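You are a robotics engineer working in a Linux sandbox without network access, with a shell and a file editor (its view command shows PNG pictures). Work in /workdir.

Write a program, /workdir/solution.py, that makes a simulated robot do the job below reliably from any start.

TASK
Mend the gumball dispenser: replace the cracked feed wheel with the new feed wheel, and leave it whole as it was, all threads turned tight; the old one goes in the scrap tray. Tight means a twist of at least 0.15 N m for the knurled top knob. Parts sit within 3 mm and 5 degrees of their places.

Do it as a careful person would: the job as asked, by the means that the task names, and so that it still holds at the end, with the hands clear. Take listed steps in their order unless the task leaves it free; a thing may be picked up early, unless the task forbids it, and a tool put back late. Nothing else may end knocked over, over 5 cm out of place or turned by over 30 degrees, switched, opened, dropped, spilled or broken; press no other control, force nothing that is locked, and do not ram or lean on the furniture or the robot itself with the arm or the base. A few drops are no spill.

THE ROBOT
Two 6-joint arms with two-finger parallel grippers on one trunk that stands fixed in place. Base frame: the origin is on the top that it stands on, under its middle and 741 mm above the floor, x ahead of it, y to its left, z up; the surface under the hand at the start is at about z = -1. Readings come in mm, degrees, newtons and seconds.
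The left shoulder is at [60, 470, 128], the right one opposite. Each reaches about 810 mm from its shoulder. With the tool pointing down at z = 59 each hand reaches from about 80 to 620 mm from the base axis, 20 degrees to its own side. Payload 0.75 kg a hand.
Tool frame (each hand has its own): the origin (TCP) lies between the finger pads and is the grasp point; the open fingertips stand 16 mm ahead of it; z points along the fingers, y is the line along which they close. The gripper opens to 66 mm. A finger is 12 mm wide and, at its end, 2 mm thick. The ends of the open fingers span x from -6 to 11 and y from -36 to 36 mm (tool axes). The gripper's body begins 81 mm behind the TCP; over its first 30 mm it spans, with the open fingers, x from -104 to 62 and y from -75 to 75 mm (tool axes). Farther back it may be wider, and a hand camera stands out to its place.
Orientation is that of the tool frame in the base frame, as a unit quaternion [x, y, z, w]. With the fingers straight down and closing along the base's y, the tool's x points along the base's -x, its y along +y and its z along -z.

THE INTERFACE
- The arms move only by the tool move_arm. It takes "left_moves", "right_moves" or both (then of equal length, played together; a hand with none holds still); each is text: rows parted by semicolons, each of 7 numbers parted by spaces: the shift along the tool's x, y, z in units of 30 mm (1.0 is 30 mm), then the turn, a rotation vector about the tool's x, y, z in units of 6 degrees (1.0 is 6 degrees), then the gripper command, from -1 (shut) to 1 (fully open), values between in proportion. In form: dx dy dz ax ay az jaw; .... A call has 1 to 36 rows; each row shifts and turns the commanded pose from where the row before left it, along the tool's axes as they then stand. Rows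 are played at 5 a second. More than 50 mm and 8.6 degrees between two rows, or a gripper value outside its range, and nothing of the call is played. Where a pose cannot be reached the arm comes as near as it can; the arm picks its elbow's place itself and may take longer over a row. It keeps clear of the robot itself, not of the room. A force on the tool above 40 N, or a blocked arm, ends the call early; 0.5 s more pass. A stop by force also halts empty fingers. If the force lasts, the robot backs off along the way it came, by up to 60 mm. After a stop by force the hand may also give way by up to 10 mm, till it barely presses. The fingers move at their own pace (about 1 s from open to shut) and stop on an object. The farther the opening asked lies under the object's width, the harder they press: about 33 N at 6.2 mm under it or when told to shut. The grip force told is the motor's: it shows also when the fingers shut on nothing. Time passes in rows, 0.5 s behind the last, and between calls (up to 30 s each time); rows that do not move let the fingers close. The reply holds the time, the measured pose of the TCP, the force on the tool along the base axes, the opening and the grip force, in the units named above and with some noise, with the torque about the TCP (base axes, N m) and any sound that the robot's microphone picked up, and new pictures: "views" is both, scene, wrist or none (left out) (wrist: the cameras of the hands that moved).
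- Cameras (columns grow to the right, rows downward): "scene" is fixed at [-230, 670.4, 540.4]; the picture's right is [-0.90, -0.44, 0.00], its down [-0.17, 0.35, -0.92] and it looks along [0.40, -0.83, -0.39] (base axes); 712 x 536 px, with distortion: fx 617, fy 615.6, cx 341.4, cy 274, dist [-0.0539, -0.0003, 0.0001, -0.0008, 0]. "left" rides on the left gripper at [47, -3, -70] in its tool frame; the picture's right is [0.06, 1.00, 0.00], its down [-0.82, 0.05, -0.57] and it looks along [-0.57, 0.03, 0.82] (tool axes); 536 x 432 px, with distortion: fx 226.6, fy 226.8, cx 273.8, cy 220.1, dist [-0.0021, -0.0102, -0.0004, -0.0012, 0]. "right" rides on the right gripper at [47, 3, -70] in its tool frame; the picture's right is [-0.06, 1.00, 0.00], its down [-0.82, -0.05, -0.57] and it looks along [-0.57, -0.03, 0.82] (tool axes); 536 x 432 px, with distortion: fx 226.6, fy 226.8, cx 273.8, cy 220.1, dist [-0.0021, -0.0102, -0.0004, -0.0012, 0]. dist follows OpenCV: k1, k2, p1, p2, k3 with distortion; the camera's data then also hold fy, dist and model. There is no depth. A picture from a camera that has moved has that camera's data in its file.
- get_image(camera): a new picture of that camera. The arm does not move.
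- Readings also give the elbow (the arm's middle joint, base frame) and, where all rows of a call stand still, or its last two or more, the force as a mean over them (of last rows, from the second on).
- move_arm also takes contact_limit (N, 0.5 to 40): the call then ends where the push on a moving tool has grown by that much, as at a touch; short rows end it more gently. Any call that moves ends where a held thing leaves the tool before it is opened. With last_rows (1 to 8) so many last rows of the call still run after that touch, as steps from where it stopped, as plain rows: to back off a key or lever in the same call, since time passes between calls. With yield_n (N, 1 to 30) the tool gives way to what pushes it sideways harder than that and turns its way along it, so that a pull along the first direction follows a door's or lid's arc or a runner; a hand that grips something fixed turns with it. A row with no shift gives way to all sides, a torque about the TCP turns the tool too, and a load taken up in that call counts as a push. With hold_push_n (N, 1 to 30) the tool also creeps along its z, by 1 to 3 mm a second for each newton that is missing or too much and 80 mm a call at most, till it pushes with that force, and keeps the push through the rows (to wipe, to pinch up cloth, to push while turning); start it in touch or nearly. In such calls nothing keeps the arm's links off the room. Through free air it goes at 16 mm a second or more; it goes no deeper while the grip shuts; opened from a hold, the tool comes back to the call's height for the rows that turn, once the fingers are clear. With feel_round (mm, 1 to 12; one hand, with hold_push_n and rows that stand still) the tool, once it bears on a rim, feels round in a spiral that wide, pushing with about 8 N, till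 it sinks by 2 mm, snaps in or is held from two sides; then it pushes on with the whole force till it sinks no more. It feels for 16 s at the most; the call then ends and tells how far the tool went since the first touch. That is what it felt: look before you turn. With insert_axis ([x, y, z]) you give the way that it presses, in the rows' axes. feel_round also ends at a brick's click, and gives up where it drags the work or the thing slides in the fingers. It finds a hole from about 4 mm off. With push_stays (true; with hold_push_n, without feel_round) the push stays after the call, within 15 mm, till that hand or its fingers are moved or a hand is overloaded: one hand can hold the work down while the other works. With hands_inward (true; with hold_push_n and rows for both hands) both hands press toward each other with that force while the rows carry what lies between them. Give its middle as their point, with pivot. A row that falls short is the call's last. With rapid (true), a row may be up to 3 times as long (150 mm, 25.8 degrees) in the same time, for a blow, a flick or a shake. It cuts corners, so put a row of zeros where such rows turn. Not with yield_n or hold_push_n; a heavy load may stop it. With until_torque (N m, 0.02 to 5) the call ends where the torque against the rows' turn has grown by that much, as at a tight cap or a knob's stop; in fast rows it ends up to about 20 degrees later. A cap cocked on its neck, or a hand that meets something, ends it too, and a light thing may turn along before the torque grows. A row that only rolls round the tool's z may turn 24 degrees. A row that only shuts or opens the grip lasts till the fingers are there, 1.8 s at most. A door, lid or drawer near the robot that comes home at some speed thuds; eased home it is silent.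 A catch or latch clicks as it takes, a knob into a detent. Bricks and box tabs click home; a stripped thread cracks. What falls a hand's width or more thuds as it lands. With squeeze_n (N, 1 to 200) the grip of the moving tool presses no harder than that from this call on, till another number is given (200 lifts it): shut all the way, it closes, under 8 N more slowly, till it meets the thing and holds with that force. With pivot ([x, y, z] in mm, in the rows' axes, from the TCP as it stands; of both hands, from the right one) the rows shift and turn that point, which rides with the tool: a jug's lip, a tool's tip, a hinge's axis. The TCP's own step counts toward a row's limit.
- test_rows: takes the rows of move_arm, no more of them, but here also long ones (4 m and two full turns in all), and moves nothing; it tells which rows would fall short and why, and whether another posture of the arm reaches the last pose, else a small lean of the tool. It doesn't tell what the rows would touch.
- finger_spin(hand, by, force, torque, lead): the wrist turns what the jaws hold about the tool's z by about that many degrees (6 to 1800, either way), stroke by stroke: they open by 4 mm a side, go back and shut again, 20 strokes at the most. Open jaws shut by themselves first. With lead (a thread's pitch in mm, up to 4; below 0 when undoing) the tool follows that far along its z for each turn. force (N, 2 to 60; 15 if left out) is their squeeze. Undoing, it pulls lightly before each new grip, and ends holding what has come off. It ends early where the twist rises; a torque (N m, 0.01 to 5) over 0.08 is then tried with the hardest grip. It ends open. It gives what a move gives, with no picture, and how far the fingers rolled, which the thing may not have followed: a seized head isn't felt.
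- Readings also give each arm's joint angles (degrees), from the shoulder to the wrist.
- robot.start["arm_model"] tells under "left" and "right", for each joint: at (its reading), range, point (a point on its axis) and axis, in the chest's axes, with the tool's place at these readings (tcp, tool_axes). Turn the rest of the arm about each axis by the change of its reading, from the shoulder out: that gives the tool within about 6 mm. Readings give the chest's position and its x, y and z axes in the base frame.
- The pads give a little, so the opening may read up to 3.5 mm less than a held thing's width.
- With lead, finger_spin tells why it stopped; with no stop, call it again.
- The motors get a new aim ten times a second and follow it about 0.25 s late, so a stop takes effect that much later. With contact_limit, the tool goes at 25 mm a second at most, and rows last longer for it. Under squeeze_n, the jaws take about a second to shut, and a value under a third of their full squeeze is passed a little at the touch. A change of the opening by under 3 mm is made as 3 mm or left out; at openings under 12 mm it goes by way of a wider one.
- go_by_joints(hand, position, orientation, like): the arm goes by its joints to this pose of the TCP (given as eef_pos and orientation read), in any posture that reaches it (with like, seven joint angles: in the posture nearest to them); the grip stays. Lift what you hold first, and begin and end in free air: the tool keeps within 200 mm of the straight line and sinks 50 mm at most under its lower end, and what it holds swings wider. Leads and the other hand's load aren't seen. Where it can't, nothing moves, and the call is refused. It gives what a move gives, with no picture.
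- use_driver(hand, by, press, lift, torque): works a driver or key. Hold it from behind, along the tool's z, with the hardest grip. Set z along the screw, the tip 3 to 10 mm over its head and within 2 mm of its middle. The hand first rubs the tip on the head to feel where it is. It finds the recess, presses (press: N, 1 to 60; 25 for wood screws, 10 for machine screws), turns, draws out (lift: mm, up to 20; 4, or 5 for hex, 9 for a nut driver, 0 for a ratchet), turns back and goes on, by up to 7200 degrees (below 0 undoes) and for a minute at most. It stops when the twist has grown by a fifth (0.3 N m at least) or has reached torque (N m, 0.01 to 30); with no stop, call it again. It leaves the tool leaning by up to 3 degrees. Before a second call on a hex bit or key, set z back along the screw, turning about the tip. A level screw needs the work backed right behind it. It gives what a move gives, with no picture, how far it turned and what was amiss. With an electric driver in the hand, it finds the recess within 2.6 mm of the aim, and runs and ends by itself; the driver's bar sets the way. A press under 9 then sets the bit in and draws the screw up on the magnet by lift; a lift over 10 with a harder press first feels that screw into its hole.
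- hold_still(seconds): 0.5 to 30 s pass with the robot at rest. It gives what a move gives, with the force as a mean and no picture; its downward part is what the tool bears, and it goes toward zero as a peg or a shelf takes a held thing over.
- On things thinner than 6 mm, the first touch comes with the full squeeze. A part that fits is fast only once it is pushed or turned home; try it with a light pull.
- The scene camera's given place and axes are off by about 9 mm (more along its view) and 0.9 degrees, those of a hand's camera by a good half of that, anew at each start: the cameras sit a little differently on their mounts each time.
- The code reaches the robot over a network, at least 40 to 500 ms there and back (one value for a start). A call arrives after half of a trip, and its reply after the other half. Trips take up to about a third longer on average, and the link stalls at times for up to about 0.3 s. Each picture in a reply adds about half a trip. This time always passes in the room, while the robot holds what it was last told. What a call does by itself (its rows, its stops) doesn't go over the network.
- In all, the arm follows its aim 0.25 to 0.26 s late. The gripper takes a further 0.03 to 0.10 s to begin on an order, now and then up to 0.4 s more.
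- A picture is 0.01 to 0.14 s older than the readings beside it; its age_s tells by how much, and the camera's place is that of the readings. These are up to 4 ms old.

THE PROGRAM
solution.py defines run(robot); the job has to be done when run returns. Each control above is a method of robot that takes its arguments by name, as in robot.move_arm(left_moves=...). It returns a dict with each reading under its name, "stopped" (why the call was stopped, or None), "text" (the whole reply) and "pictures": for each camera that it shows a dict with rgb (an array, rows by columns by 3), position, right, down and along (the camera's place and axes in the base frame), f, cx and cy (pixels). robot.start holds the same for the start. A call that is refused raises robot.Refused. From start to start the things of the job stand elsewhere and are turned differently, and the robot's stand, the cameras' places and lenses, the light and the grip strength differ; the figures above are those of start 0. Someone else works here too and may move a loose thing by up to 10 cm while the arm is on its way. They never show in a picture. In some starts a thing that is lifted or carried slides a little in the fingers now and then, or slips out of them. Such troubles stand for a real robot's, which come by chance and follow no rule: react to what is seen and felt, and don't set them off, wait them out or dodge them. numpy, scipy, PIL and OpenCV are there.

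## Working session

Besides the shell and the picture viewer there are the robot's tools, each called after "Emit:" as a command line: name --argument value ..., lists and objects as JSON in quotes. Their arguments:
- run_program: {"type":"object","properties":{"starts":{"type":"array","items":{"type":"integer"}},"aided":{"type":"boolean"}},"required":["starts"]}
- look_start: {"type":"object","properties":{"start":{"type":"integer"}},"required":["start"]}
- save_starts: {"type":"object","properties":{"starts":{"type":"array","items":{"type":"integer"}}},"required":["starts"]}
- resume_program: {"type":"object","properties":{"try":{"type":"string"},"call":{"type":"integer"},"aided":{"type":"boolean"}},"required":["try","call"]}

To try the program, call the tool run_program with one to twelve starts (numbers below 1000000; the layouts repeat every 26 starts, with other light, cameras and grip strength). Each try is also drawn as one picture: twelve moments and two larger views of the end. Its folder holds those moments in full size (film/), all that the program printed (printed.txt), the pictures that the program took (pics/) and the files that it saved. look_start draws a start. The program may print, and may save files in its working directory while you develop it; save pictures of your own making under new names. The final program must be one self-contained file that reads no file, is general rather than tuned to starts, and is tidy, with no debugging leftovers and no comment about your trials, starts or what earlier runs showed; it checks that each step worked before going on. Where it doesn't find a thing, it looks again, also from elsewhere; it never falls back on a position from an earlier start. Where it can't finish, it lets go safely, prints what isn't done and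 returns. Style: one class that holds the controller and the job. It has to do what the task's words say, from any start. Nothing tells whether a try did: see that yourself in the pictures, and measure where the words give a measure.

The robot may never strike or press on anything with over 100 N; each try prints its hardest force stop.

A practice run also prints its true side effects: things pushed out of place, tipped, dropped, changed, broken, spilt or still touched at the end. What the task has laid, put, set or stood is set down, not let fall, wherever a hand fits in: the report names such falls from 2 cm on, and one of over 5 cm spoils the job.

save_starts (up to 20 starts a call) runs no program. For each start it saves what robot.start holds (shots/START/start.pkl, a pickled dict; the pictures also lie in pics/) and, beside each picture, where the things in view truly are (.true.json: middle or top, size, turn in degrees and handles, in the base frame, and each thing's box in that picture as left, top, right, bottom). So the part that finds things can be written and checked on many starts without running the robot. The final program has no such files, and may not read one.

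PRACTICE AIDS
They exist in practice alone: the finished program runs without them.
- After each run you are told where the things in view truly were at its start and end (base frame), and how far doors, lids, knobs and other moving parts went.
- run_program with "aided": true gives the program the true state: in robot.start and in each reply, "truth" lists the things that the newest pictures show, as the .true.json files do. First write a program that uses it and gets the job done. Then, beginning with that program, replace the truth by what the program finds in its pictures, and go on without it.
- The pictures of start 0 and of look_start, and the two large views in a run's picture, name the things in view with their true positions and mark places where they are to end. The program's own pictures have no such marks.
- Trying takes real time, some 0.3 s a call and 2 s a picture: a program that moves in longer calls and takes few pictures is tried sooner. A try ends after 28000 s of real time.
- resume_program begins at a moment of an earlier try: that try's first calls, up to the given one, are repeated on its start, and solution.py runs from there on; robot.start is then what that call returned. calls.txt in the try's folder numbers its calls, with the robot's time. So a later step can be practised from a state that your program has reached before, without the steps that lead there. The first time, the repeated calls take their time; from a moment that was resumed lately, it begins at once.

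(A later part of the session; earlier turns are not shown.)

```bash
cd /workdir && cat src/3vis.py src/4parts.py
```

```text
# ------------------------------------------------------------------- fitting shapes to pictures


@dataclass
class Shape:
    """A turned part, told by radius and height over its foot."""
    section: np.ndarray  # its opaque cross-section
    rings: list  # (r, z) edges, the plainest first
    walls: list = ()  # (r, z0, z1) upright cylinders
    holes: list = ()  # (distance, bearing, r, z) off-centre circles
    bars: list = ()  # (r, x0, x1, y, z) level cylinders
    ball: tuple = ()  # (r, z of its middle, z0, z1)
    openings: list = ()  # (r, z) of the rims within which one can see through it
    sides: tuple = (0, 0)  # half lengths of straight pieces that make the rings rounded rectangles
    period: int = 0  # the turn after which it looks the same, or 0 if it is round

    def body(self):
        return replace(self, holes=(), bars=(), period=self.period * any(self.sides))

    def marks(self):
        """Its holes and its bars as shapes of their own."""
        shapes = Shape(self.section, [], holes=self.holes), Shape(self.section, [], bars=self.bars)
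        return [shape for shape in shapes if shape.holes or shape.bars]


def solid(*outlines):
    """A cross-section at four cells to the mm, from polygons of (r, z)."""
    section = np.zeros((1200, 320), np.uint8)
    for polygon in outlines:
        cv2.fillPoly(section, [np.round((np.array(polygon) + [0, 20]) * 4).astype(np.int32)], 1)
    return cv2.erode(section, np.ones((3, 3))) > 0


def circle(middle, radius, first=(1, 0, 0), second=(0, 1, 0)):
    angle = np.linspace(0, 2 * np.pi, int(12 + 2.2 * radius), endpoint=False)[:, None]
    return (middle + radius * (np.cos(angle) * first + np.sin(angle) * second),
            np.cos(angle) * second - np.sin(angle) * first)


def ring(shape, radius, z):
    points, along = circle(z * UP, radius)
    edges = [(points + np.sign(points + 1e-6) * [*shape.sides, 0], along)]
    for axis, side in itertools.product((0, 1), (-1, 1)):
        ticks = np.arange(-shape.sides[axis], shape.sides[axis], 2.5)[:, None] * np.eye(3)[axis]
        out = side * (shape.sides[1 - axis] + radius) * np.eye(3)[1 - axis]
        edges.append((z * UP + out + ticks, np.tile(np.eye(3)[axis], (len(ticks), 1))))
    return tuple(map(np.vstack, zip(*edges)))


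def flanks(start, end, radius, eye):
    """The two edges that a cylinder shows."""
    length, along = np.linalg.norm(end - start), unit(end - start)
    toward = eye - start - along * (along @ (eye - start))
    share = min(radius / np.linalg.norm(toward), 1)
    line = start + np.linspace(1, length - 1, min(30, int(length / 1.3)))[:, None] * along
    sideways = np.sqrt(1 - share ** 2) * np.cross(along, unit(toward))
    return [(line + radius * (share * unit(toward) + side * sideways), np.tile(along, (len(line), 1)))
            for side in (-1, 1)]


def outline(shape, eye):
    """Points and directions of the edges that show from `eye`, all in the part's frame."""
    edges = [ring(shape, r, z) for r, z in shape.rings]
    edges += [circle(far * heading(angle) + z * UP, r) for far, angle, r, z in shape.holes]
    for r, low, high in shape.walls:
        edges += flanks(low * UP, high * UP, r, eye)
    for r, near, far, y, z in shape.bars:
        edges += flanks(np.array([near, y, z]), np.array([far, y, z]), r, eye)
    if shape.ball:
        r, z, low, high = shape.ball
        toward = eye - z * UP
        share, level = r * r / (toward @ toward), unit(np.cross(toward, UP))
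        if share < 1:
            upward = np.cross(level, unit(toward))
            points, along = circle(z * UP + share * toward, r * np.sqrt(1 - share), level, upward)
            keep = (points[:, 2] > low) & (points[:, 2] < high)
            edges.append((points[keep], along[keep]))
    points, along = map(np.vstack, zip(*edges))
    ray = points[:, None] + unit(eye - points)[:, None] * (np.linspace(0.8, 11, 60) ** 2)[:, None]
    hidden = shape.section[np.clip((ray[..., 2] + 20) * 4 + 0.5, 0, 1199).astype(int),
                           np.minimum(np.hypot(ray[..., 0], ray[..., 1]) * 4 + 0.5, 319).astype(int)].any(axis=1)
    return points[~hidden], along[~hidden]


def shape_mask(shape, picture, camera, place, axes):
    """The pixels that a shape hides."""
    def pixels(points):
        return project(picture, camera, place + points @ axes.T).astype(np.int32)

    mask = np.zeros(picture["rgb"].shape[:2], np.uint8)
    cv2.fillConvexPoly(mask, cv2.convexHull(pixels(outline(shape, (camera[0] - place) @ axes)[0])), 1)
    openings = [pixels(ring(shape, r, z)[0]) for r, z in shape.openings]
    for opening in openings:
        cv2.fillPoly(mask, [opening], 0)
    return ndimage.binary_dilation(cv2.polylines(mask, openings, True, 1, 5), iterations=5)


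def edge_grain(image):
    """Direction of the edges as a doubled angle, of length near 1 where they are clear."""
    dx, dy = (cv2.Sobel(image, -1, *order, scale=1 / 8) for order in ((1, 0), (0, 1)))
    xx, yy, xy = (dx * dx).sum(axis=2), (dy * dy).sum(axis=2), (dx * dy).sum(axis=2)
    return np.dstack([xx - yy, 2 * xy]) / (xx + yy + 40)[..., None]


def make_view(picture, camera, blocked, contrast=1):
    """A picture with its camera, its usable pixels and the direction of its edges."""
    image = cv2.GaussianBlur(picture["rgb"].astype(np.float32), (0, 0), 0.7) * contrast
    usable = np.pad(~blocked[3:-3, 3:-3], 3).astype(np.float32)
    return SimpleNamespace(picture=picture, camera=camera, image=image, usable=usable,
                           grain=edge_grain(image) * usable[..., None])


def seen_edges(shape, view, place, axes):
    """The shape's visible edge points (part frame), their pixels, and their normals in the picture."""
    points, along = outline(shape, (view.camera[0] - place) @ axes)
    pixels = project(view.picture, view.camera, place + points @ axes.T)
    along = project(view.picture, view.camera, place + (points + 0.1 * along) @ axes.T) - pixels
    return points, pixels, unit(along[:, ::-1] * [1, -1] + 1e-9)


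def edge_scores(shape, views, place, axes, shifts=np.zeros((1, 3)), least_points=1):
    """How well (up to 1) the pictures show the shape's edges, for each shift of its place."""
    total, count, wanted = 0, 0, 0
    for view in views:
        points, _, normal = seen_edges(shape, view, place, axes)
        pixels = project(view.picture, view.camera, place + points @ axes.T + shifts[:, None])
        doubled = np.c_[normal[:, 0] ** 2 - normal[:, 1] ** 2, 2 * normal[:, 0] * normal[:, 1]]
        total = total + (sample(view.grain, pixels) * doubled).sum(axis=(1, 2))
        count = count + sample(view.usable, pixels).sum(axis=1)
        wanted += len(points)
    return total / np.maximum(count, 0.3 * wanted + least_points)


def grid(*spans):
    """All shifts for per-axis (reach, step)."""
    ticks = [np.arange(-round(reach / step), round(reach / step) + 1) * step for reach, step in spans]
    return np.stack(np.meshgrid(*ticks, indexing="ij"), -1).reshape(-1, len(spans)).astype(float)


def edge_offsets(view, pixels, normal, reach):
    """Distance along each normal to the likeliest edge, and a weight for it."""
    steps = np.arange(-reach - 1.5, reach + 1.6, 0.5)
    line = pixels[:, None] + normal[:, None] * steps[:, None]
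    sideways = (normal[:, ::-1] * [1, -1])[:, None]
    colours = sum(sample(view.image, line + k * sideways) for k in (-1, 0, 1)) / 3
    light = colours ** 2 / (2 * colours.mean(axis=(1, 2), keepdims=True) + 1)  # blur is even in linear light
    change, steps = np.linalg.norm(light[:, 2:] - light[:, :-2], axis=2), steps[2:-2]
    before, here, after = change[:, :-2], change[:, 1:-1], change[:, 2:]
    merit = (here >= before) * (here > after) * here / (here + 12) * np.exp(-(steps / reach) ** 2)
    best = (np.arange(len(pixels)), merit.argmax(axis=1))
    before, here, after = before[best], here[best], after[best]
    offset = steps[best[1]] + 0.25 * (before - after) / np.minimum(before - 2 * here + after, -1e-6)
    usable = sample(view.usable, line).min(axis=1) > 0.5
    return np.clip(offset, -reach, reach), usable * (merit[best] > 0) * here ** 2 / (here ** 2 + 60)


def fit(shape, views, place, axes, spread, reaches=(5, 4, 3, 2, 2, 1.5, 1.5)):
    """Pull a pose onto the pictures' edges. `spread`: how far each shift and turn may be off."""
    def posed(change):
        return place + change[:3], turn(change[3:]) @ axes

    shape = replace(shape, bars=())  # their glints would mislead
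    change, stiffness = np.zeros(6), np.diag(1 / np.maximum(spread, 1e-4))
    for reach in reaches:
        rows, wanted = [stiffness], [-stiffness @ change]
        for view in views:
            points, pixels, normal = seen_edges(shape, view, *posed(change))
            offset, weight = edge_offsets(view, pixels, normal, reach)
            weight = weight / (1 + (offset / (0.5 * reach)) ** 2)

            def across(other):
                at, turned = posed(other)
                return (project(view.picture, view.camera, at + points @ turned.T) * normal).sum(axis=1)

            rows.append(slopes(across, change)[1] * weight[:, None])
            wanted.append(offset * weight)
        change = change + np.linalg.lstsq(np.vstack(rows), np.concatenate(wanted), rcond=None)[0]
    return posed(change)


def refine(shape, views, place, axes, spread, play=180):
    """Fit a shape's body, then turn it by up to `play` till its marks show; gives the pose with its score."""
    place, axes = fit(shape.body(), views, place, axes, spread)
    if shape.holes:
        angles = grid((min(play, shape.period / 2), 2))[:, 0]
        votes = [sum(edge_scores(marks, views, place, turned, least_points=15)[0] for marks in shape.marks())
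                 for turned in axes @ about_z(angles)]
        axes = axes @ about_z(angles[np.argmax(votes * (1 + 0.2 * np.exp(-(angles / 6) ** 2)))])
        place, axes = fit(shape, views, place, axes, spread, reaches=(4, 3, 2, 1.5, 1.5))
    return SimpleNamespace(place=place, axes=axes, score=edge_scores(shape, views, place, axes)[0])


def best_of(matches):
    return max(matches, key=lambda found: found.score)


def match(shape, views, place, axes, reach=9.0, rise=2.0):
    """The best upright pose of a shape near a guess."""
    shifts = grid((reach, 1.5), (reach, 1.5), (rise, 2))
    scores = edge_scores(shape.body(), views, place, axes, shifts)
    picks = {scores.argmax(), (scores - np.linalg.norm(shifts, axis=1) / 20).argmax()}
    return best_of(refine(shape, views, place + shifts[pick], axes, [9, 9, max(rise, 0.3), 0, 0, 5]) for pick in picks)


# ------------------------------------------------------------------------- the table seen from above

CELL = 2.0
PLAN = np.stack(np.meshgrid(np.arange(-160, 680, CELL), np.arange(-660, 660, CELL), [0.0], indexing="ij"), -1)[:, :, 0]


def on_plan(values, places):
    """Values of a map at places."""
    cells = np.clip((places[..., :2] - PLAN[0, 0, :2]) / CELL + 0.5, 0, np.subtract(values.shape, 1)).astype(int)
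    return values[cells[..., 0], cells[..., 1]]


def plan_view(view, z):
    """A picture laid out on the level plane at height z, and the cells that it covers."""
    coarse = project(view.picture, view.camera, PLAN[::4, ::4] + [1.5 * CELL, 1.5 * CELL, z])
    pixels = cv2.resize(coarse.astype(np.float32), PLAN.shape[1::-1])
    return cv2.remap(view.image, pixels, None, cv2.INTER_LINEAR), cv2.remap(view.usable, pixels, None, 0) > 0.5


def likely_poses(shape, views, z, allowed, count=5):
    """Upright poses at height z, within the allowed cells, where the shape's plainest ring shows best."""
    radius, height = shape.rings[0]
    grain, seen = 0, 0
    for view in views:
        image, covered = plan_view(view, z + height)
        grain = grain + edge_grain(cv2.GaussianBlur(image, (0, 0), 0.8) / 2) @ [1, 1j] * covered
        seen = seen + covered
    grain = grain / (seen + 0.25 * len(views))
    turns = about_z(np.arange(0, shape.period, 6.0) if any(shape.sides) else np.zeros(1))
    points, along = ring(shape, radius, 0)
    votes = []
    for axes in turns:
        kernel = np.zeros((101, 101), complex)
        rows, columns = np.round(50 - (points @ axes.T)[:, :2] / CELL).astype(int).T
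        np.add.at(kernel, (rows, columns), ((along @ axes.T)[:, :2] @ [1, 1j]) ** 2)
        votes.append(signal.fftconvolve(grain, kernel, "same").real * allowed)
    best, poses = np.max(votes, axis=0), []
    for _ in range(count):
        cell = np.unravel_index(best.argmax(), best.shape)
        poses.append((PLAN[cell] + z * UP, turns[np.argmax([vote[cell] for vote in votes])]))
        best[apart(PLAN, PLAN[cell]) < 9] = 0
    return poses


def find(shape, views, heights, allowed):
    """The best match of a shape that stands anywhere in the allowed cells."""
    shifts = grid((4, 2), (4, 2), (0, 1))
    poses = [pose for z in heights for pose in likely_poses(shape, views, z, allowed)]
    poses.sort(key=lambda pose: -edge_scores(shape.body(), views, *pose, shifts).max())
    return best_of(match(shape, views, *pose, reach=4.5) for pose in poses[:3])


def shared_grain(images, masks):
    """The cells where the masked parts of several plan views show the same fine pattern."""
    def blur(values, sigma):
        return cv2.GaussianBlur(np.asarray(values, np.float32), (0, 0), sigma)

    total, squares = 0, 0
    for image, mask in zip(images, masks):
        mask = ndimage.binary_erosion(mask, iterations=2)
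        shade = np.log(image[..., 2] + 12) * mask
        pattern = (blur(shade, 1) / (blur(mask, 1) + 1e-6) - blur(shade, 4) / (blur(mask, 4) + 1e-6)) * mask
        pattern /= np.sqrt(blur(pattern ** 2, 3) + 0.004 ** 2)
        total, squares = total + pattern, squares + pattern ** 2
    return blur(total ** 2 - squares, 4) > 2 + 0.8 * blur(squares, 4)


def bare_table(views, z):
    """The cells where several pictures agree on the table's grain and colour."""
    images, covers = zip(*(plan_view(view, z) for view in views))
    tints = [np.log(image[..., :2] + 12) - np.log(image[..., 2:] + 12) for image in images]
    flat = shared_grain(images, covers) & (apart(PLAN, [100, 0]) < 300)
    usual = np.median(np.vstack([tint[covered & flat] for tint, covered in zip(tints, covers)]), axis=0)
    masks = []
    for tint, covered in zip(tints, covers):
        strength = tint @ usual / (usual @ usual)
        off_hue = np.linalg.norm(tint - strength[..., None] * usual, axis=2)
        masks.append(covered & (abs(strength - 1.3) < 0.85) & (off_hue < 0.12))
    return shared_grain(images, masks)


# ----------------------------------------------------------------------------------- the parts


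def tube(inner, outer, low, high):
    return [(inner, low), (outer, low), (outer, high), (inner, high)]


LID_BODY = [(0, 0), (40.4, 0), (40.4, 8), (28, 14), (13, 18), (13, 30), (0, 30)]
KNOB_BODY = [(0, 0), (12, 0), (14, 2), (14, 14), (11, 17.7), (0, 18)]
BASE_BODY = [tube(0, 43, 60, 88), tube(41, 43, 88, 102), tube(0, 3, 88, 228)]
ROD = [(3, 122, 170), (3, 170, 216)]
POCKETS, BRISTLES = (0, 120, 240), np.arange(-2, 3) * 3.75
SHAPES = {
    "top": Shape(solid(LID_BODY, np.add(KNOB_BODY, [0, 30])), [(40.45, 8.1), (40.3, 0), (14, 44.1), (11, 47.7)],
                 [(13, 18, 30)]),
    "capped lid": Shape(solid(LID_BODY, tube(0, 15, 30, 54)), [(40.45, 8.1), (40.3, 0), (13, 18.2)], [(13, 18, 30)]),
    "lid": Shape(solid(LID_BODY), [(40.45, 8.1), (40.3, 0), (13, 18.2), (13, 30)], [(13, 18, 30)]),
    "knob": Shape(solid(KNOB_BODY), [(13.95, 13.9), (11.05, 17.6), (13.95, 2)], [(13.95, 2, 14)]),
    "globe": Shape(solid(), [(36.3, 108), (32.8, 108), (44.8, 0), (48.7, 0)], ball=(60.9, 52.2, 22, 88),
                   openings=[(32.8, 108), (44.8, 0)]),
    "seated globe": Shape(solid(tube(0, 43, 0, 8), tube(41, 43, 0, 14), tube(0, 15, 0, 30), tube(0, 3, 0, 140)),
                          [(36.3, 108), (32.8, 108), (41, 14)], [(3, 34, 82), (3, 82, 128)], ball=(60.9, 52.2, 30, 88)),
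    "plate": Shape(solid(tube(0, 38.7, 0, 2), tube(0, 14.9, 0, 18)),
                   [(38.72, 2.1), (38.72, 0), (14.9, 2.1), (14.9, 18), (11.17, 18)], [(14.9, 2, 18)],
                   [(26.4, 180, 9.47, 2.1)], [(1.1, 17.5, 35.5, y, 3.2) for y in BRISTLES], period=360),
    "wheel": Shape(solid(tube(0, 38.66, 1, 8), tube(0, 9.9, 0, 30)),
                   [(38.66, 8), (38.66, 1), (9.9, 8), (9.9, 29.9), (3.8, 29.9)], [(9.9, 8, 30)],
                   [(24.4, angle, 11.44, 8) for angle in POCKETS], period=120),
    "base": Shape(solid(*BASE_BODY), [(42.5, 102.5), (41, 102), (41, 88), (43.4, 88.8)], ROD,
                  [(25, -1.4, 11.68, 88.2)], period=360),
    "base with wheel": Shape(solid(*BASE_BODY, tube(0, 38.66, 88, 96), tube(0, 9.9, 88, 118)),
                             [(42.5, 102.5), (41, 102), (38.66, 96), (9.9, 117.9), (43.4, 88.8)],
                             ROD + [(9.9, 96, 118)], [(24.4, angle, 11.44, 96) for angle in POCKETS], period=120),
    "base with plate": Shape(solid(*BASE_BODY, tube(0, 38.7, 88, 98), tube(0, 14.9, 88, 114), tube(0, 9.9, 88, 118)),
                             [(42.5, 102.5), (41, 102), (38.72, 98.1), (14.9, 114), (43.4, 88.8)],
                             ROD + [(14.9, 98, 114)], [(26.4, 180, 9.47, 98.1)],
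                             [(1.1, 17.5, 35.5, y, 99.2) for y in BRISTLES], period=360),
    "housing": Shape(solid(tube(0, 50, 4, 87), tube(0, 44, 87, 102)), [(24.7, 88), (29.5, 1)], sides=(26, 26)),
    "tray": Shape(solid(), [(14.7, 28)], sides=(60, 45), period=180),
}
# From close by the knob's flanks mirror the table, so the edge of its top has to count for more.
KNOB_CLOSE_UP = replace(SHAPES["knob"], rings=SHAPES["knob"].rings + 2 * [(11.05, 17.6)])


@dataclass
class Part:
    """How a part sits on the dispenser and how it is held. Heights count from its foot."""
    shape: str
    radius: float
    height: float
    seat: float  # height of its foot over the table when it is in place
    entry: float  # how far over the seat it has to find its way in
    snag: float  # the least height over the seat at which it can be held up
    shown_as: tuple  # the dispenser's look while this is the top part, and that shape's height
    period: int  # the turn after which it fits again
    tilts: tuple  # tilts of the tool that hold it well
    least_tilt: int  # the tilt at which the gripper clears the rod
    floor: float  # height of the fingertips
    pinch: tuple  # the point of the tool that lies on its axis
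    width: float  # the opening that holds it
    loose: float  # the opening that lets go
    checks: tuple = ()  # heights over the seat at which it is gauged again, as the rod may twist it in the fingers
    swing: float = 15  # how far it may pivot in the fingers
    firm: float = 0  # the opening to ask for; the globe is held by spreading the fingers in its neck


WHEEL = Part("wheel", radius=39, height=30, seat=88, entry=141, snag=14, shown_as=("base with wheel", 0), period=120,
             tilts=(40, 35, 45, 15, 0, -15), least_tilt=35, floor=13.5, pinch=(3, 0, 9), width=18.5, loose=34,
             checks=(115, 20))
PARTS = {
    "cracked wheel": WHEEL,
    "new wheel": WHEEL,
    "plate": Part("plate", radius=39, height=18, seat=96, entry=22, snag=6, shown_as=("base with plate", 0),
                  period=360, tilts=(40, 35, 45, 15, 0), least_tilt=35, floor=7.5, pinch=(3, 0, 9), width=28.7,
                  loose=42),
    "globe": Part("globe", radius=62, height=108, seat=88, entry=15, snag=14, shown_as=("seated globe", 88),
                  period=360, tilts=(20, 10, 30), least_tilt=10, floor=93, pinch=(3.3, 0, 3), width=48.3, loose=36,
                  firm=66),
    "lid": Part("lid", radius=41, height=30, seat=190, entry=39, snag=6, shown_as=("lid", 190), period=360,
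                tilts=(10, 20, 0, 30), least_tilt=0, floor=20.5, pinch=(3, 0, 11), width=24.8, loose=42,
                checks=(12,)),
    "knob": Part("knob", radius=15, height=18, seat=225.5, entry=4, snag=4, shown_as=("capped lid", 190), period=10,
                 tilts=(0, 10, 20, 30), least_tilt=0, floor=3, pinch=(2, 0, 9), width=27.4, loose=42, swing=2),
}
ROD_TIP, ROD_GAP = 229, 16  # height of the rod, and the room that a carried part keeps over it
THREAD_TURNS, THREAD_PITCH = 6, 1
KNOB_GRIP, KNOB_PUSH = 237, 10  # height of the TCP on the knob, and the push (N) that keeps the base from turning
# Twists in N m, with the wrist's friction in them: the knob bears on the lid, is tight, is tight with a margin.
SNUG, TIGHT, WELL_TIGHT = 0.1, 0.21, 0.26
TRAY_FLOOR = 4
AZIMUTHS = np.arange(0, 360, 10)


def grasp_pose(part, foot, azimuth, tilt):
    """The tool's pose that holds a part standing at `foot`."""
    plain = tool_axes(0, tilt)
    lowest = min(plain[2] @ corner for corner in ([-6, 0, 16], [11, 0, 16]))
    return foot + (part.floor - lowest) * UP - (plain[0] @ part.pinch) * heading(azimuth), tool_axes(azimuth, tilt)


def carry_costs(start, end):
    """From costs by grip and azimuth at both ends, those by turn on the way, grip and first azimuth."""
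    return np.stack([start + np.roll(end, -steps, axis=-1) for steps in range(len(AZIMUTHS))], axis=-3)
```

```bash
cd /workdir && cat src/1kin.py src/6arm.py
```

```text
"""Mend the gumball dispenser: take it apart, swap the feed wheel, and build it up again.

Lengths are in mm, angles in degrees, and places in the robot's base frame.
"""
import itertools
from contextlib import suppress
from dataclasses import dataclass, replace
from types import SimpleNamespace

import cv2
import numpy as np
from scipy import ndimage, signal
from scipy.spatial.transform import Rotation

# ---------------------------------------------------------------------------------- kinematics

HANDS = ("left", "right")
SIDE = {"left": 1, "right": -1}
SHOULDER = {hand: np.array([60.0, 470.0 * SIDE[hand], 128.1]) for hand in HANDS}
UPPER_ARM, UPPER_ARM_CRANK, FOREARM, WRIST_TO_TCP = 305.85, 11.227, 300.0, 199.75
JOINT_LOW = np.array([-170, -70, 17, -100, 14, -168])
JOINT_HIGH = np.array([170, 66, 160, 100, 123, 168])
DEAD_BAND = np.array([0.1, 0.79, 0.38, 0.14, 0.17, 0.12])  # how far friction keeps a joint behind its aim
SAG = np.array([0, 0.155, 0.069, 0.4, 0.057, 0])  # how far it sags, for each mm that a degree of it lifts the hand
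STIFFNESS = np.array([0.75, 4.6, 4.0, 1.4, 0.65, 0.18])  # N m for each degree that it lags
LEARNING = np.array([0.6, 0.5, 0.4, 0.3, 0.3, 0.3])  # the share of its miss that is made up for in the next move
UP = np.array([0.0, 0.0, 1.0])


def turn(vector):
    """Rotation matrix of a rotation vector."""
    return cv2.Rodrigues(np.radians(np.asarray(vector, float)))[0]


def turn_vector(matrix):
    return Rotation.from_matrix(matrix).as_rotvec(degrees=True)


def about(axis, angle):
    """Rotation matrices for any array of angles."""
    cross, angle = np.cross(np.eye(3), axis), np.radians(angle)[..., None, None]
    return np.eye(3) + np.sin(angle) * cross + (1 - np.cos(angle)) * (cross @ cross)


def about_y(angle):
    return about([0, 1, 0], angle)


def about_z(angle):
    return about([0, 0, 1], angle)


def unit(vector):
    return vector / np.linalg.norm(vector, axis=-1, keepdims=True)


def wrap(angle, period=360):
    return (angle + period / 2) % period - period / 2


def bearing(vector):
    return np.degrees(np.arctan2(vector[..., 1], vector[..., 0]))


def heading(azimuth):
    return about_z(azimuth)[..., 0]


def lean(axes):
    """Angle between the z of these axes and the upright."""
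    return np.degrees(np.arccos(np.clip(axes[..., 2, 2], -1, 1)))


def apart(a, b):
    """Level distance between places."""
    return np.linalg.norm(np.asarray(a)[..., :2] - np.asarray(b)[..., :2], axis=-1)


def tool_axes(azimuth, tilt, roll=0):
    """Axes of a tool that points down, then is raised by `tilt` toward `azimuth`."""
    return about_z(azimuth) @ about_y(180 - tilt) @ about_z(roll)


def swung(hand, place, angle):
    """A place turned about an arm's waist."""
    return SHOULDER[hand] + about_z(angle) @ (place - SHOULDER[hand])


def arm_points(hand, q):
    """Elbow, wrist, TCP and tool axes at the joint angles q."""
    q = np.moveaxis(q, -1, 0)
    waist = about_z(q[0])
    forearm = waist @ about_y(q[1] + q[2])
    axes = forearm @ about_z(q[3]) @ about_y(q[4]) @ about_z(q[5])
    elbow = SHOULDER[hand] + UPPER_ARM * (waist @ about_y(q[1] + UPPER_ARM_CRANK))[..., 2]
    wrist = elbow + FOREARM * forearm[..., 2]
    return elbow, wrist, wrist + WRIST_TO_TCP * axes[..., 2], axes


def forward(hand, q):
    return arm_points(hand, q)[2:]


def inverse(hand, place, axes):
    """Joint angles for a tool pose; beyond reach, those of the stretched arm."""
    wrist = place - WRIST_TO_TCP * axes[..., 2] - SHOULDER[hand]
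    span = np.linalg.norm(wrist, axis=-1)
    slope = np.degrees(np.arccos(wrist[..., 2] / span))
    lift, bend = (np.degrees(np.arccos(np.clip((a * a + span * span - b * b) / (2 * a * span), -1, 1)))
                  for a, b in ((UPPER_ARM, FOREARM), (FOREARM, UPPER_ARM)))
    waist, shoulder = bearing(wrist), slope - lift - UPPER_ARM_CRANK
    rest = about_y(-slope - bend) @ about_z(-waist) @ axes
    return np.stack([waist, shoulder, slope + bend - shoulder, bearing(rest[..., 2]), lean(rest),
                     bearing(rest[..., 2, :] * [-1, 1, 0])], axis=-1)


def joint_margin(q):
    return np.minimum(q - JOINT_LOW, JOINT_HIGH - q).min(axis=-1)


def within_reach(hand, place, axes):
    """These tool axes, leant no more than the arm needs to reach the place."""
    angles = np.array(sorted(range(-25, 50), key=abs))
    leant = about(np.cross(heading(bearing(place - SHOULDER[hand])), UP), angles) @ axes
    return leant[np.minimum(joint_margin(inverse(hand, place, leant)), 3).argmax()]


def swing_path(hand, start, goal, count=0):
    """An eased path in joint space, in steps that fit a row."""
    places, axes = forward(hand, np.linspace(start, goal, 9))
    longest = max(np.linalg.norm(places[1:] - places[:-1], axis=1).max() / 26,
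                  np.linalg.norm(turn_vector(axes[1:] @ axes[:-1].transpose(0, 2, 1)), axis=1).max() / 5.5)
    count = max(count, int(8 * longest * np.pi / 2) + 2)
    return start + (goal - start) * np.sin(np.linspace(0, np.pi / 2, count + 1)[1:, None]) ** 2


def line_path(hand, start, place, axes, step):
    """The joint angles along a straight way of the tool."""
    start_place, start_axes = forward(hand, start)
    shift, spin = place - start_place, turn_vector(axes @ start_axes.T)
    shares = np.linspace(0, 1, int(max(np.linalg.norm(shift) / step, np.linalg.norm(spin) / 5)) + 2)[1:, None]
    return inverse(hand, start_place + shares * shift, np.array([turn(part) for part in shares * spin]) @ start_axes)


def slopes(function, x, step=1e-3):
    """A vector function's value and its Jacobian."""
    value = function(x)
    return value, np.stack([(function(x + step * e) - value) / step for e in np.eye(len(x))], axis=1)


def read_pose(reading, hand):
    return np.array(reading[hand + "_eef_pos"]), Rotation.from_quat(reading[hand + "_orientation"]).as_matrix()


def read_joints(reading, hand):
    """The motors' angles, sharpened with the finer reading of the TCP's place."""
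    mirror = -SIDE[hand]
    q = np.delete(reading[hand + "_joint angles"], 2) * [mirror, 1, 1, mirror, 1, mirror]
    place, jacobian = slopes(lambda angles: forward(hand, angles)[0], q)
    miss = np.array(reading[hand + "_eef_pos"]) - place
    return q + jacobian.T @ np.linalg.solve(jacobian @ jacobian.T + 12 * np.eye(3), miss)


# Poses from which a hand surveys the table, given for the right one:
# bearing from the shoulder, distance, and the tool's azimuth, tilt and roll.
SURVEY = [(5, 240, 5, 0, 0), (35, 220, 35, 0, 0), (65, 160, 65, 0, 0), (95, 150, 95, 0, 0), (85, 290, 85, 5, 45),
          (75, 370, 35, 40, 0), (60, 390, 60, 55, 0), (42, 370, 85, 48, 0), (60, 350, 60, 25, 0),
          (55, 340, 55, 5, -50), (40, 380, 70, 15, 0), (25, 300, 85, 20, 0)]
SURVEY_HEIGHT = 325
# Balls that cover the gripper, fingertips first: x, y, z in the tool frame, and radius.
HAND_BALLS = [(2, -20, 0, 17), (2, 20, 0, 17), (0, -25, -50, 26), (0, 25, -50, 26), (-10, -50, -105, 28),
              (-10, 50, -105, 28), (42, 0, -90, 22), (-95, 0, -117, 28), (-55, 0, -125, 25), (0, 0, -150, 38)]
# Upright cylinders that cover the mast's foot and the arms' bases: x, y, radius, height.
ROBOT_BLOCKS = [(0, 0, 54, 60), (0, 0, 45, 115), (60, 470, 78, 170), (60, -470, 78, 170),
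                (-60, 470, 85, 85), (-60, -470, 85, 85)]
MAST_RADIUS, MAST_LEAN = 29, np.array([-0.35, 0, 0])
# What covers the table and is no part of the job is taken for a card this high that leans away.
WALL_HEIGHT, WALL_LEAN = 275, np.array([0.25, 0, 0])
HOVER = 70  # how far behind a grasp the tool stands to look
# Where to try next when a part does not find its way in.
PECKS = np.vstack([np.zeros(3), 1.6 * heading(np.array([0, 180, 90, 270])), 3 * heading(np.arange(30, 360, 60))])
TOUCH = 9  # an upward force (N) that is more than the joints' friction
TRIES = 6
SURE, FAINT = 0.4, 0.25  # the least scores at which a shape counts as found, and as still where it is expected


def survey_pose(hand, toward, distance, azimuth, tilt, roll):
    mirror = -SIDE[hand]
    return (SHOULDER[hand] * [1, 1, 0] + distance * heading(mirror * toward) + SURVEY_HEIGHT * UP,
            tool_axes(mirror * azimuth, tilt, mirror * roll))


def row_text(shift, spin, opening):
    return " ".join(f"{value:.6f}" for value in (*shift / 30, *spin / 6, opening / 33 - 1))


class Mishap(Exception):
    """A step went wrong and may be tried again."""


class GumballRepair:
    """The controller of the two arms and the job."""

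    def __init__(self, robot):
        self.robot = robot
        self.reading = robot.start
        self.arms = {hand: SimpleNamespace(calibration=np.zeros(12), shift=np.zeros(3), nominal=None, opening=66.0)
                     for hand in HANDS}
        self.worker = None  # the hand that is at work
        self.held = None  # the part in it, and its pose in the tool frame
        self.things = {}  # where each thing was last seen: the place of its foot, and its yaw
        self.stack = ["cracked wheel", "plate", "globe", "lid", "knob"]
        self.free_thread = 0  # how far the knob can be turned before it bears on the lid
        self.plate_skew = 0  # how far the plate was last seen turned under the globe
        self.survey_offsets = itertools.cycle([0, -6, 3, -3])
        self.table = 0.0
        self.floor_gap = self.wall_gap = None  # maps of the distance to what isn't bare table
        for hand in HANDS:
            self.anchor(hand)

    # ------------------------------------------------------------------------------ arm control

    def joints(self, hand):
        return read_joints(self.reading, hand) + self.arms[hand].calibration[:6]

    def pose(self, hand):
        place, axes = forward(hand, self.joints(hand))
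        return place + self.arms[hand].shift, axes

    def angles_for(self, hand, place, axes):
        return inverse(hand, place - self.arms[hand].shift, axes)

    def aim_for(self, hand, q):
        """The pose to ask for so that the soft joints end at q, against friction, weight and the wanted push."""
        arm = self.arms[hand]
        lift = slopes(lambda angles: np.mean(arm_points(hand, angles)[1:3], axis=0), q)[1][2]
        lead = arm.bias + arm.way * DEAD_BAND + lift * (SAG - np.degrees(arm.push / 1000) / STIFFNESS)
        return forward(hand, q - arm.calibration[:6] + lead)

    def anchor(self, hand):
        """Rows build on the robot's own aim, which drifts, and isn't known at the start or after a stop: set it."""
        arm = self.arms[hand]
        arm.goal, arm.way, arm.bias, arm.push = self.joints(hand), np.zeros(6), np.zeros(6), 0
        place, axes = arm.aim = self.aim_for(hand, arm.goal)
        with suppress(self.robot.Refused):
            self.reading = self.robot.go_by_joints(hand=hand, position=place.tolist(),
                                                   orientation=Rotation.from_matrix(axes).as_quat().tolist(),
                                                   like=list(self.reading[hand + "_joint angles"]))

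    def send(self, rows, **options):
        try:
            self.reading = self.robot.move_arm(**{hand + "_moves": ";".join(rows[hand]) for hand in rows}, **options)
            trouble = self.reading["stopped"] or "out of reach" in self.reading["text"] and "out of reach"
        except self.robot.Refused as refusal:
            trouble = repr(refusal)
        if trouble:
            for hand in rows:
                self.anchor(hand)
            raise Mishap(f"the arm stopped short: {trouble}")

    def rows_for(self, hand, path):
        arm, rows = self.arms[hand], []
        for q in path:
            arm.way = np.where(np.abs(q - arm.goal) > 0.02, np.sign(q - arm.goal), arm.way)
            arm.goal = q
            place, axes = self.aim_for(hand, q)
            rows.append(row_text((place - arm.aim[0]) @ arm.aim[1], turn_vector(arm.aim[1].T @ axes), arm.opening))
            arm.aim = place, axes
        return rows

    def play(self, paths, free=True, **options):
        """Play joint paths of equal length. In free air, each joint's lag is learnt on the way."""
        for first in range(0, len(next(iter(paths.values()))), 36):
            before = {hand: self.arms[hand].goal for hand in paths}
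            self.send({hand: self.rows_for(hand, path[first:first + 36]) for hand, path in paths.items()}, **options)
            for hand in paths:
                arm = self.arms[hand]
                arm.bias += LEARNING * free * (np.abs(arm.goal - before[hand]) > 0.02) * (arm.goal - self.joints(hand))

    def swing(self, goals):
        count = max(len(swing_path(hand, self.arms[hand].goal, goal)) for hand, goal in goals.items())
        self.play({hand: swing_path(hand, self.arms[hand].goal, goal, count) for hand, goal in goals.items()})

    def line(self, hand, place, axes, step=12.0, **options):
        """Move the tool straight, by `step` a row."""
        arm = self.arms[hand]
        self.play({hand: line_path(hand, arm.goal, place - arm.shift, axes, step)}, **options)

    def settle(self, hand, place, axes, level, height, tries=10):
        """Nudge the joints till the tool is at a pose, sparing those that stick and jump."""
        arm = self.arms[hand]
        bias_limits = arm.bias - 0.3 - DEAD_BAND / 2, arm.bias + 0.3 + DEAD_BAND / 2

        def misses(q):
            at, turned = forward(hand, q)
            return np.r_[(at + arm.shift - place) / [level, level, height], turn_vector(turned @ axes.T) / 0.9]

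        for _ in range(tries):
            if self.reading[hand + "_wrist_force"][2] > 1.3 * TOUCH:  # it bears on something: go no deeper
                place = np.r_[place[:2], max(place[2], self.pose(hand)[0][2] + height)]
            q = self.joints(hand)
            miss, jacobian = slopes(misses, q)
            if max(np.hypot(*miss[:2]), abs(miss[2]), np.linalg.norm(miss[3:])) < 1:
                return True
            for moving in ([0, 3, 4, 5], [0, 2, 3, 4, 5], [0, 1, 2, 3, 4, 5]):
                change = np.zeros(6)
                change[moving] = -np.linalg.lstsq(jacobian[:, moving], miss, rcond=None)[0]
                if np.linalg.norm(miss + jacobian @ change) < 0.75:
                    break
            nudged = np.abs(change) > 0.03
            target = np.where(nudged, q + change, arm.goal)
            arm.goal = np.where(nudged, q, arm.goal)
            self.play({hand: [target]})
            arm.bias = np.clip(arm.bias, *bias_limits)
        return False

    def lower(self, hand, place, axes, slack):
        """Lower the tool till it is held up or `slack` under a place; gives its height over that place."""
        step = 0.9 + 0.0054 * apart(place, SHOULDER[hand])  # the farther out, the softer the arm
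        height = self.pose(hand)[0][2] - place[2]
        reached, aim = [np.inf, height], place
        while reached[-1] > -slack:
            height -= step
            self.line(hand, aim + height * UP, axes, free=False)
            miss = self.pose(hand)[0] - place
            reached.append(miss[2])
            lag, push = (reached[-1] - height) / step, self.reading[hand + "_wrist_force"][2]
            if push > 2 * TOUCH or reached[-3] - reached[-1] < 0.7 * step and lag > (1.4 if push > TOUCH else 4):
                self.press(hand, 0)
                break
            if reached[-2] - reached[-1] > step / 2:
                aim = place + np.clip(aim - place - miss * [0.4, 0.4, 0], -1.5, 1.5)
        return reached[-1]

    def press(self, hand, push):
        """Stay in place and bear straight down, with a force or with none, on what the hand grips."""
        arm = self.arms[hand]
        arm.goal, arm.push = self.joints(hand), push
        arm.way = np.array([0, 1, 1, 0, 0, 0]) * bool(push)
        arm.bias = np.zeros(6)
        self.play({hand: [arm.goal]})

    def roll(self, hand, angle, step=20.0):
        """Turn the last joint alone to an angle; gives the twist that it is left with."""
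        arm = self.arms[hand]
        change = angle - arm.goal[5]
        count = int(abs(change) / step) + 1
        self.send({hand: [row_text(np.zeros(3), change / count * UP, arm.opening)] * count})
        arm.aim, arm.goal = (arm.aim[0], arm.aim[1] @ about_z(change)), np.r_[arm.goal[:5], angle]
        return -read_pose(self.reading, hand)[1][:, 2] @ self.reading[hand + "_torque"]

    def rest(self, hands, **options):
        self.send({hand: [row_text(np.zeros(3), np.zeros(3), self.arms[hand].opening)] for hand in hands}, **options)

    def set_opening(self, hand, opening):
        self.arms[hand].opening = opening
        self.rest([hand])

    # ----------------------------------------------------------------------------------- seeing

    def snap(self, hands):
        self.rest(hands, views="wrist")
        return {hand: SimpleNamespace(picture=self.reading["pictures"][hand], q=read_joints(self.reading, hand),
                                      width=self.reading[hand + "_width"]) for hand in hands}

    def view_of(self, hand, shot, load=None, contrast=1):
        arm = self.arms[hand]
        place, axes = hand_camera(hand, shot.q, arm.nominal, arm.calibration)
        mount = camera_mount(arm.nominal, arm.calibration)
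        hidden = finger_mask(shot.picture, mount, shot.width)
        if load:
            hidden |= shape_mask(SHAPES[PARTS[load.name].shape], shot.picture, mount, load.place, load.axes)
        return make_view(shot.picture, (place + arm.shift, axes), hidden, contrast)

    def look(self, hand, past_load=True, through_glass=False):
        load = past_load and self.held
        contrast = 2 if through_glass or load and load.name == "globe" else 1
        return self.view_of(hand, self.snap([hand])[hand], load, contrast)

    def calibrate_hand(self, hand, shots):
        arm, mounts = self.arms[hand], []
        for shot in shots:
            (place, axes), camera = forward(hand, shot.q), told_camera(shot.picture)
            mounts.append(np.r_[(camera[0] - place) @ axes, turn_vector(axes.T @ camera[1])])
        mount = np.mean(mounts, axis=0)
        arm.nominal = mount[:3], turn(mount[3:])
        calibration, agreeing = calibrate(hand, shots, arm.nominal, *find_fingers([s.picture for s in shots]))
        if agreeing < 200:
            raise Mishap(f"the {hand} hand's camera could not be calibrated")
        arm.goal = arm.goal + (calibration - arm.calibration)[:6]
        arm.calibration, arm.shift = calibration, np.zeros(3)

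    def survey(self):
        """Pictures of the table from both hands, from other places each time."""
        shots, offset = [], next(self.survey_offsets)
        for toward, *stop in SURVEY:
            self.swing({hand: self.angles_for(hand, *survey_pose(hand, toward + offset, *stop)) for hand in HANDS})
            shots.append(self.snap(HANDS))
        return {hand: [pair[hand] for pair in shots] for hand in HANDS}
```

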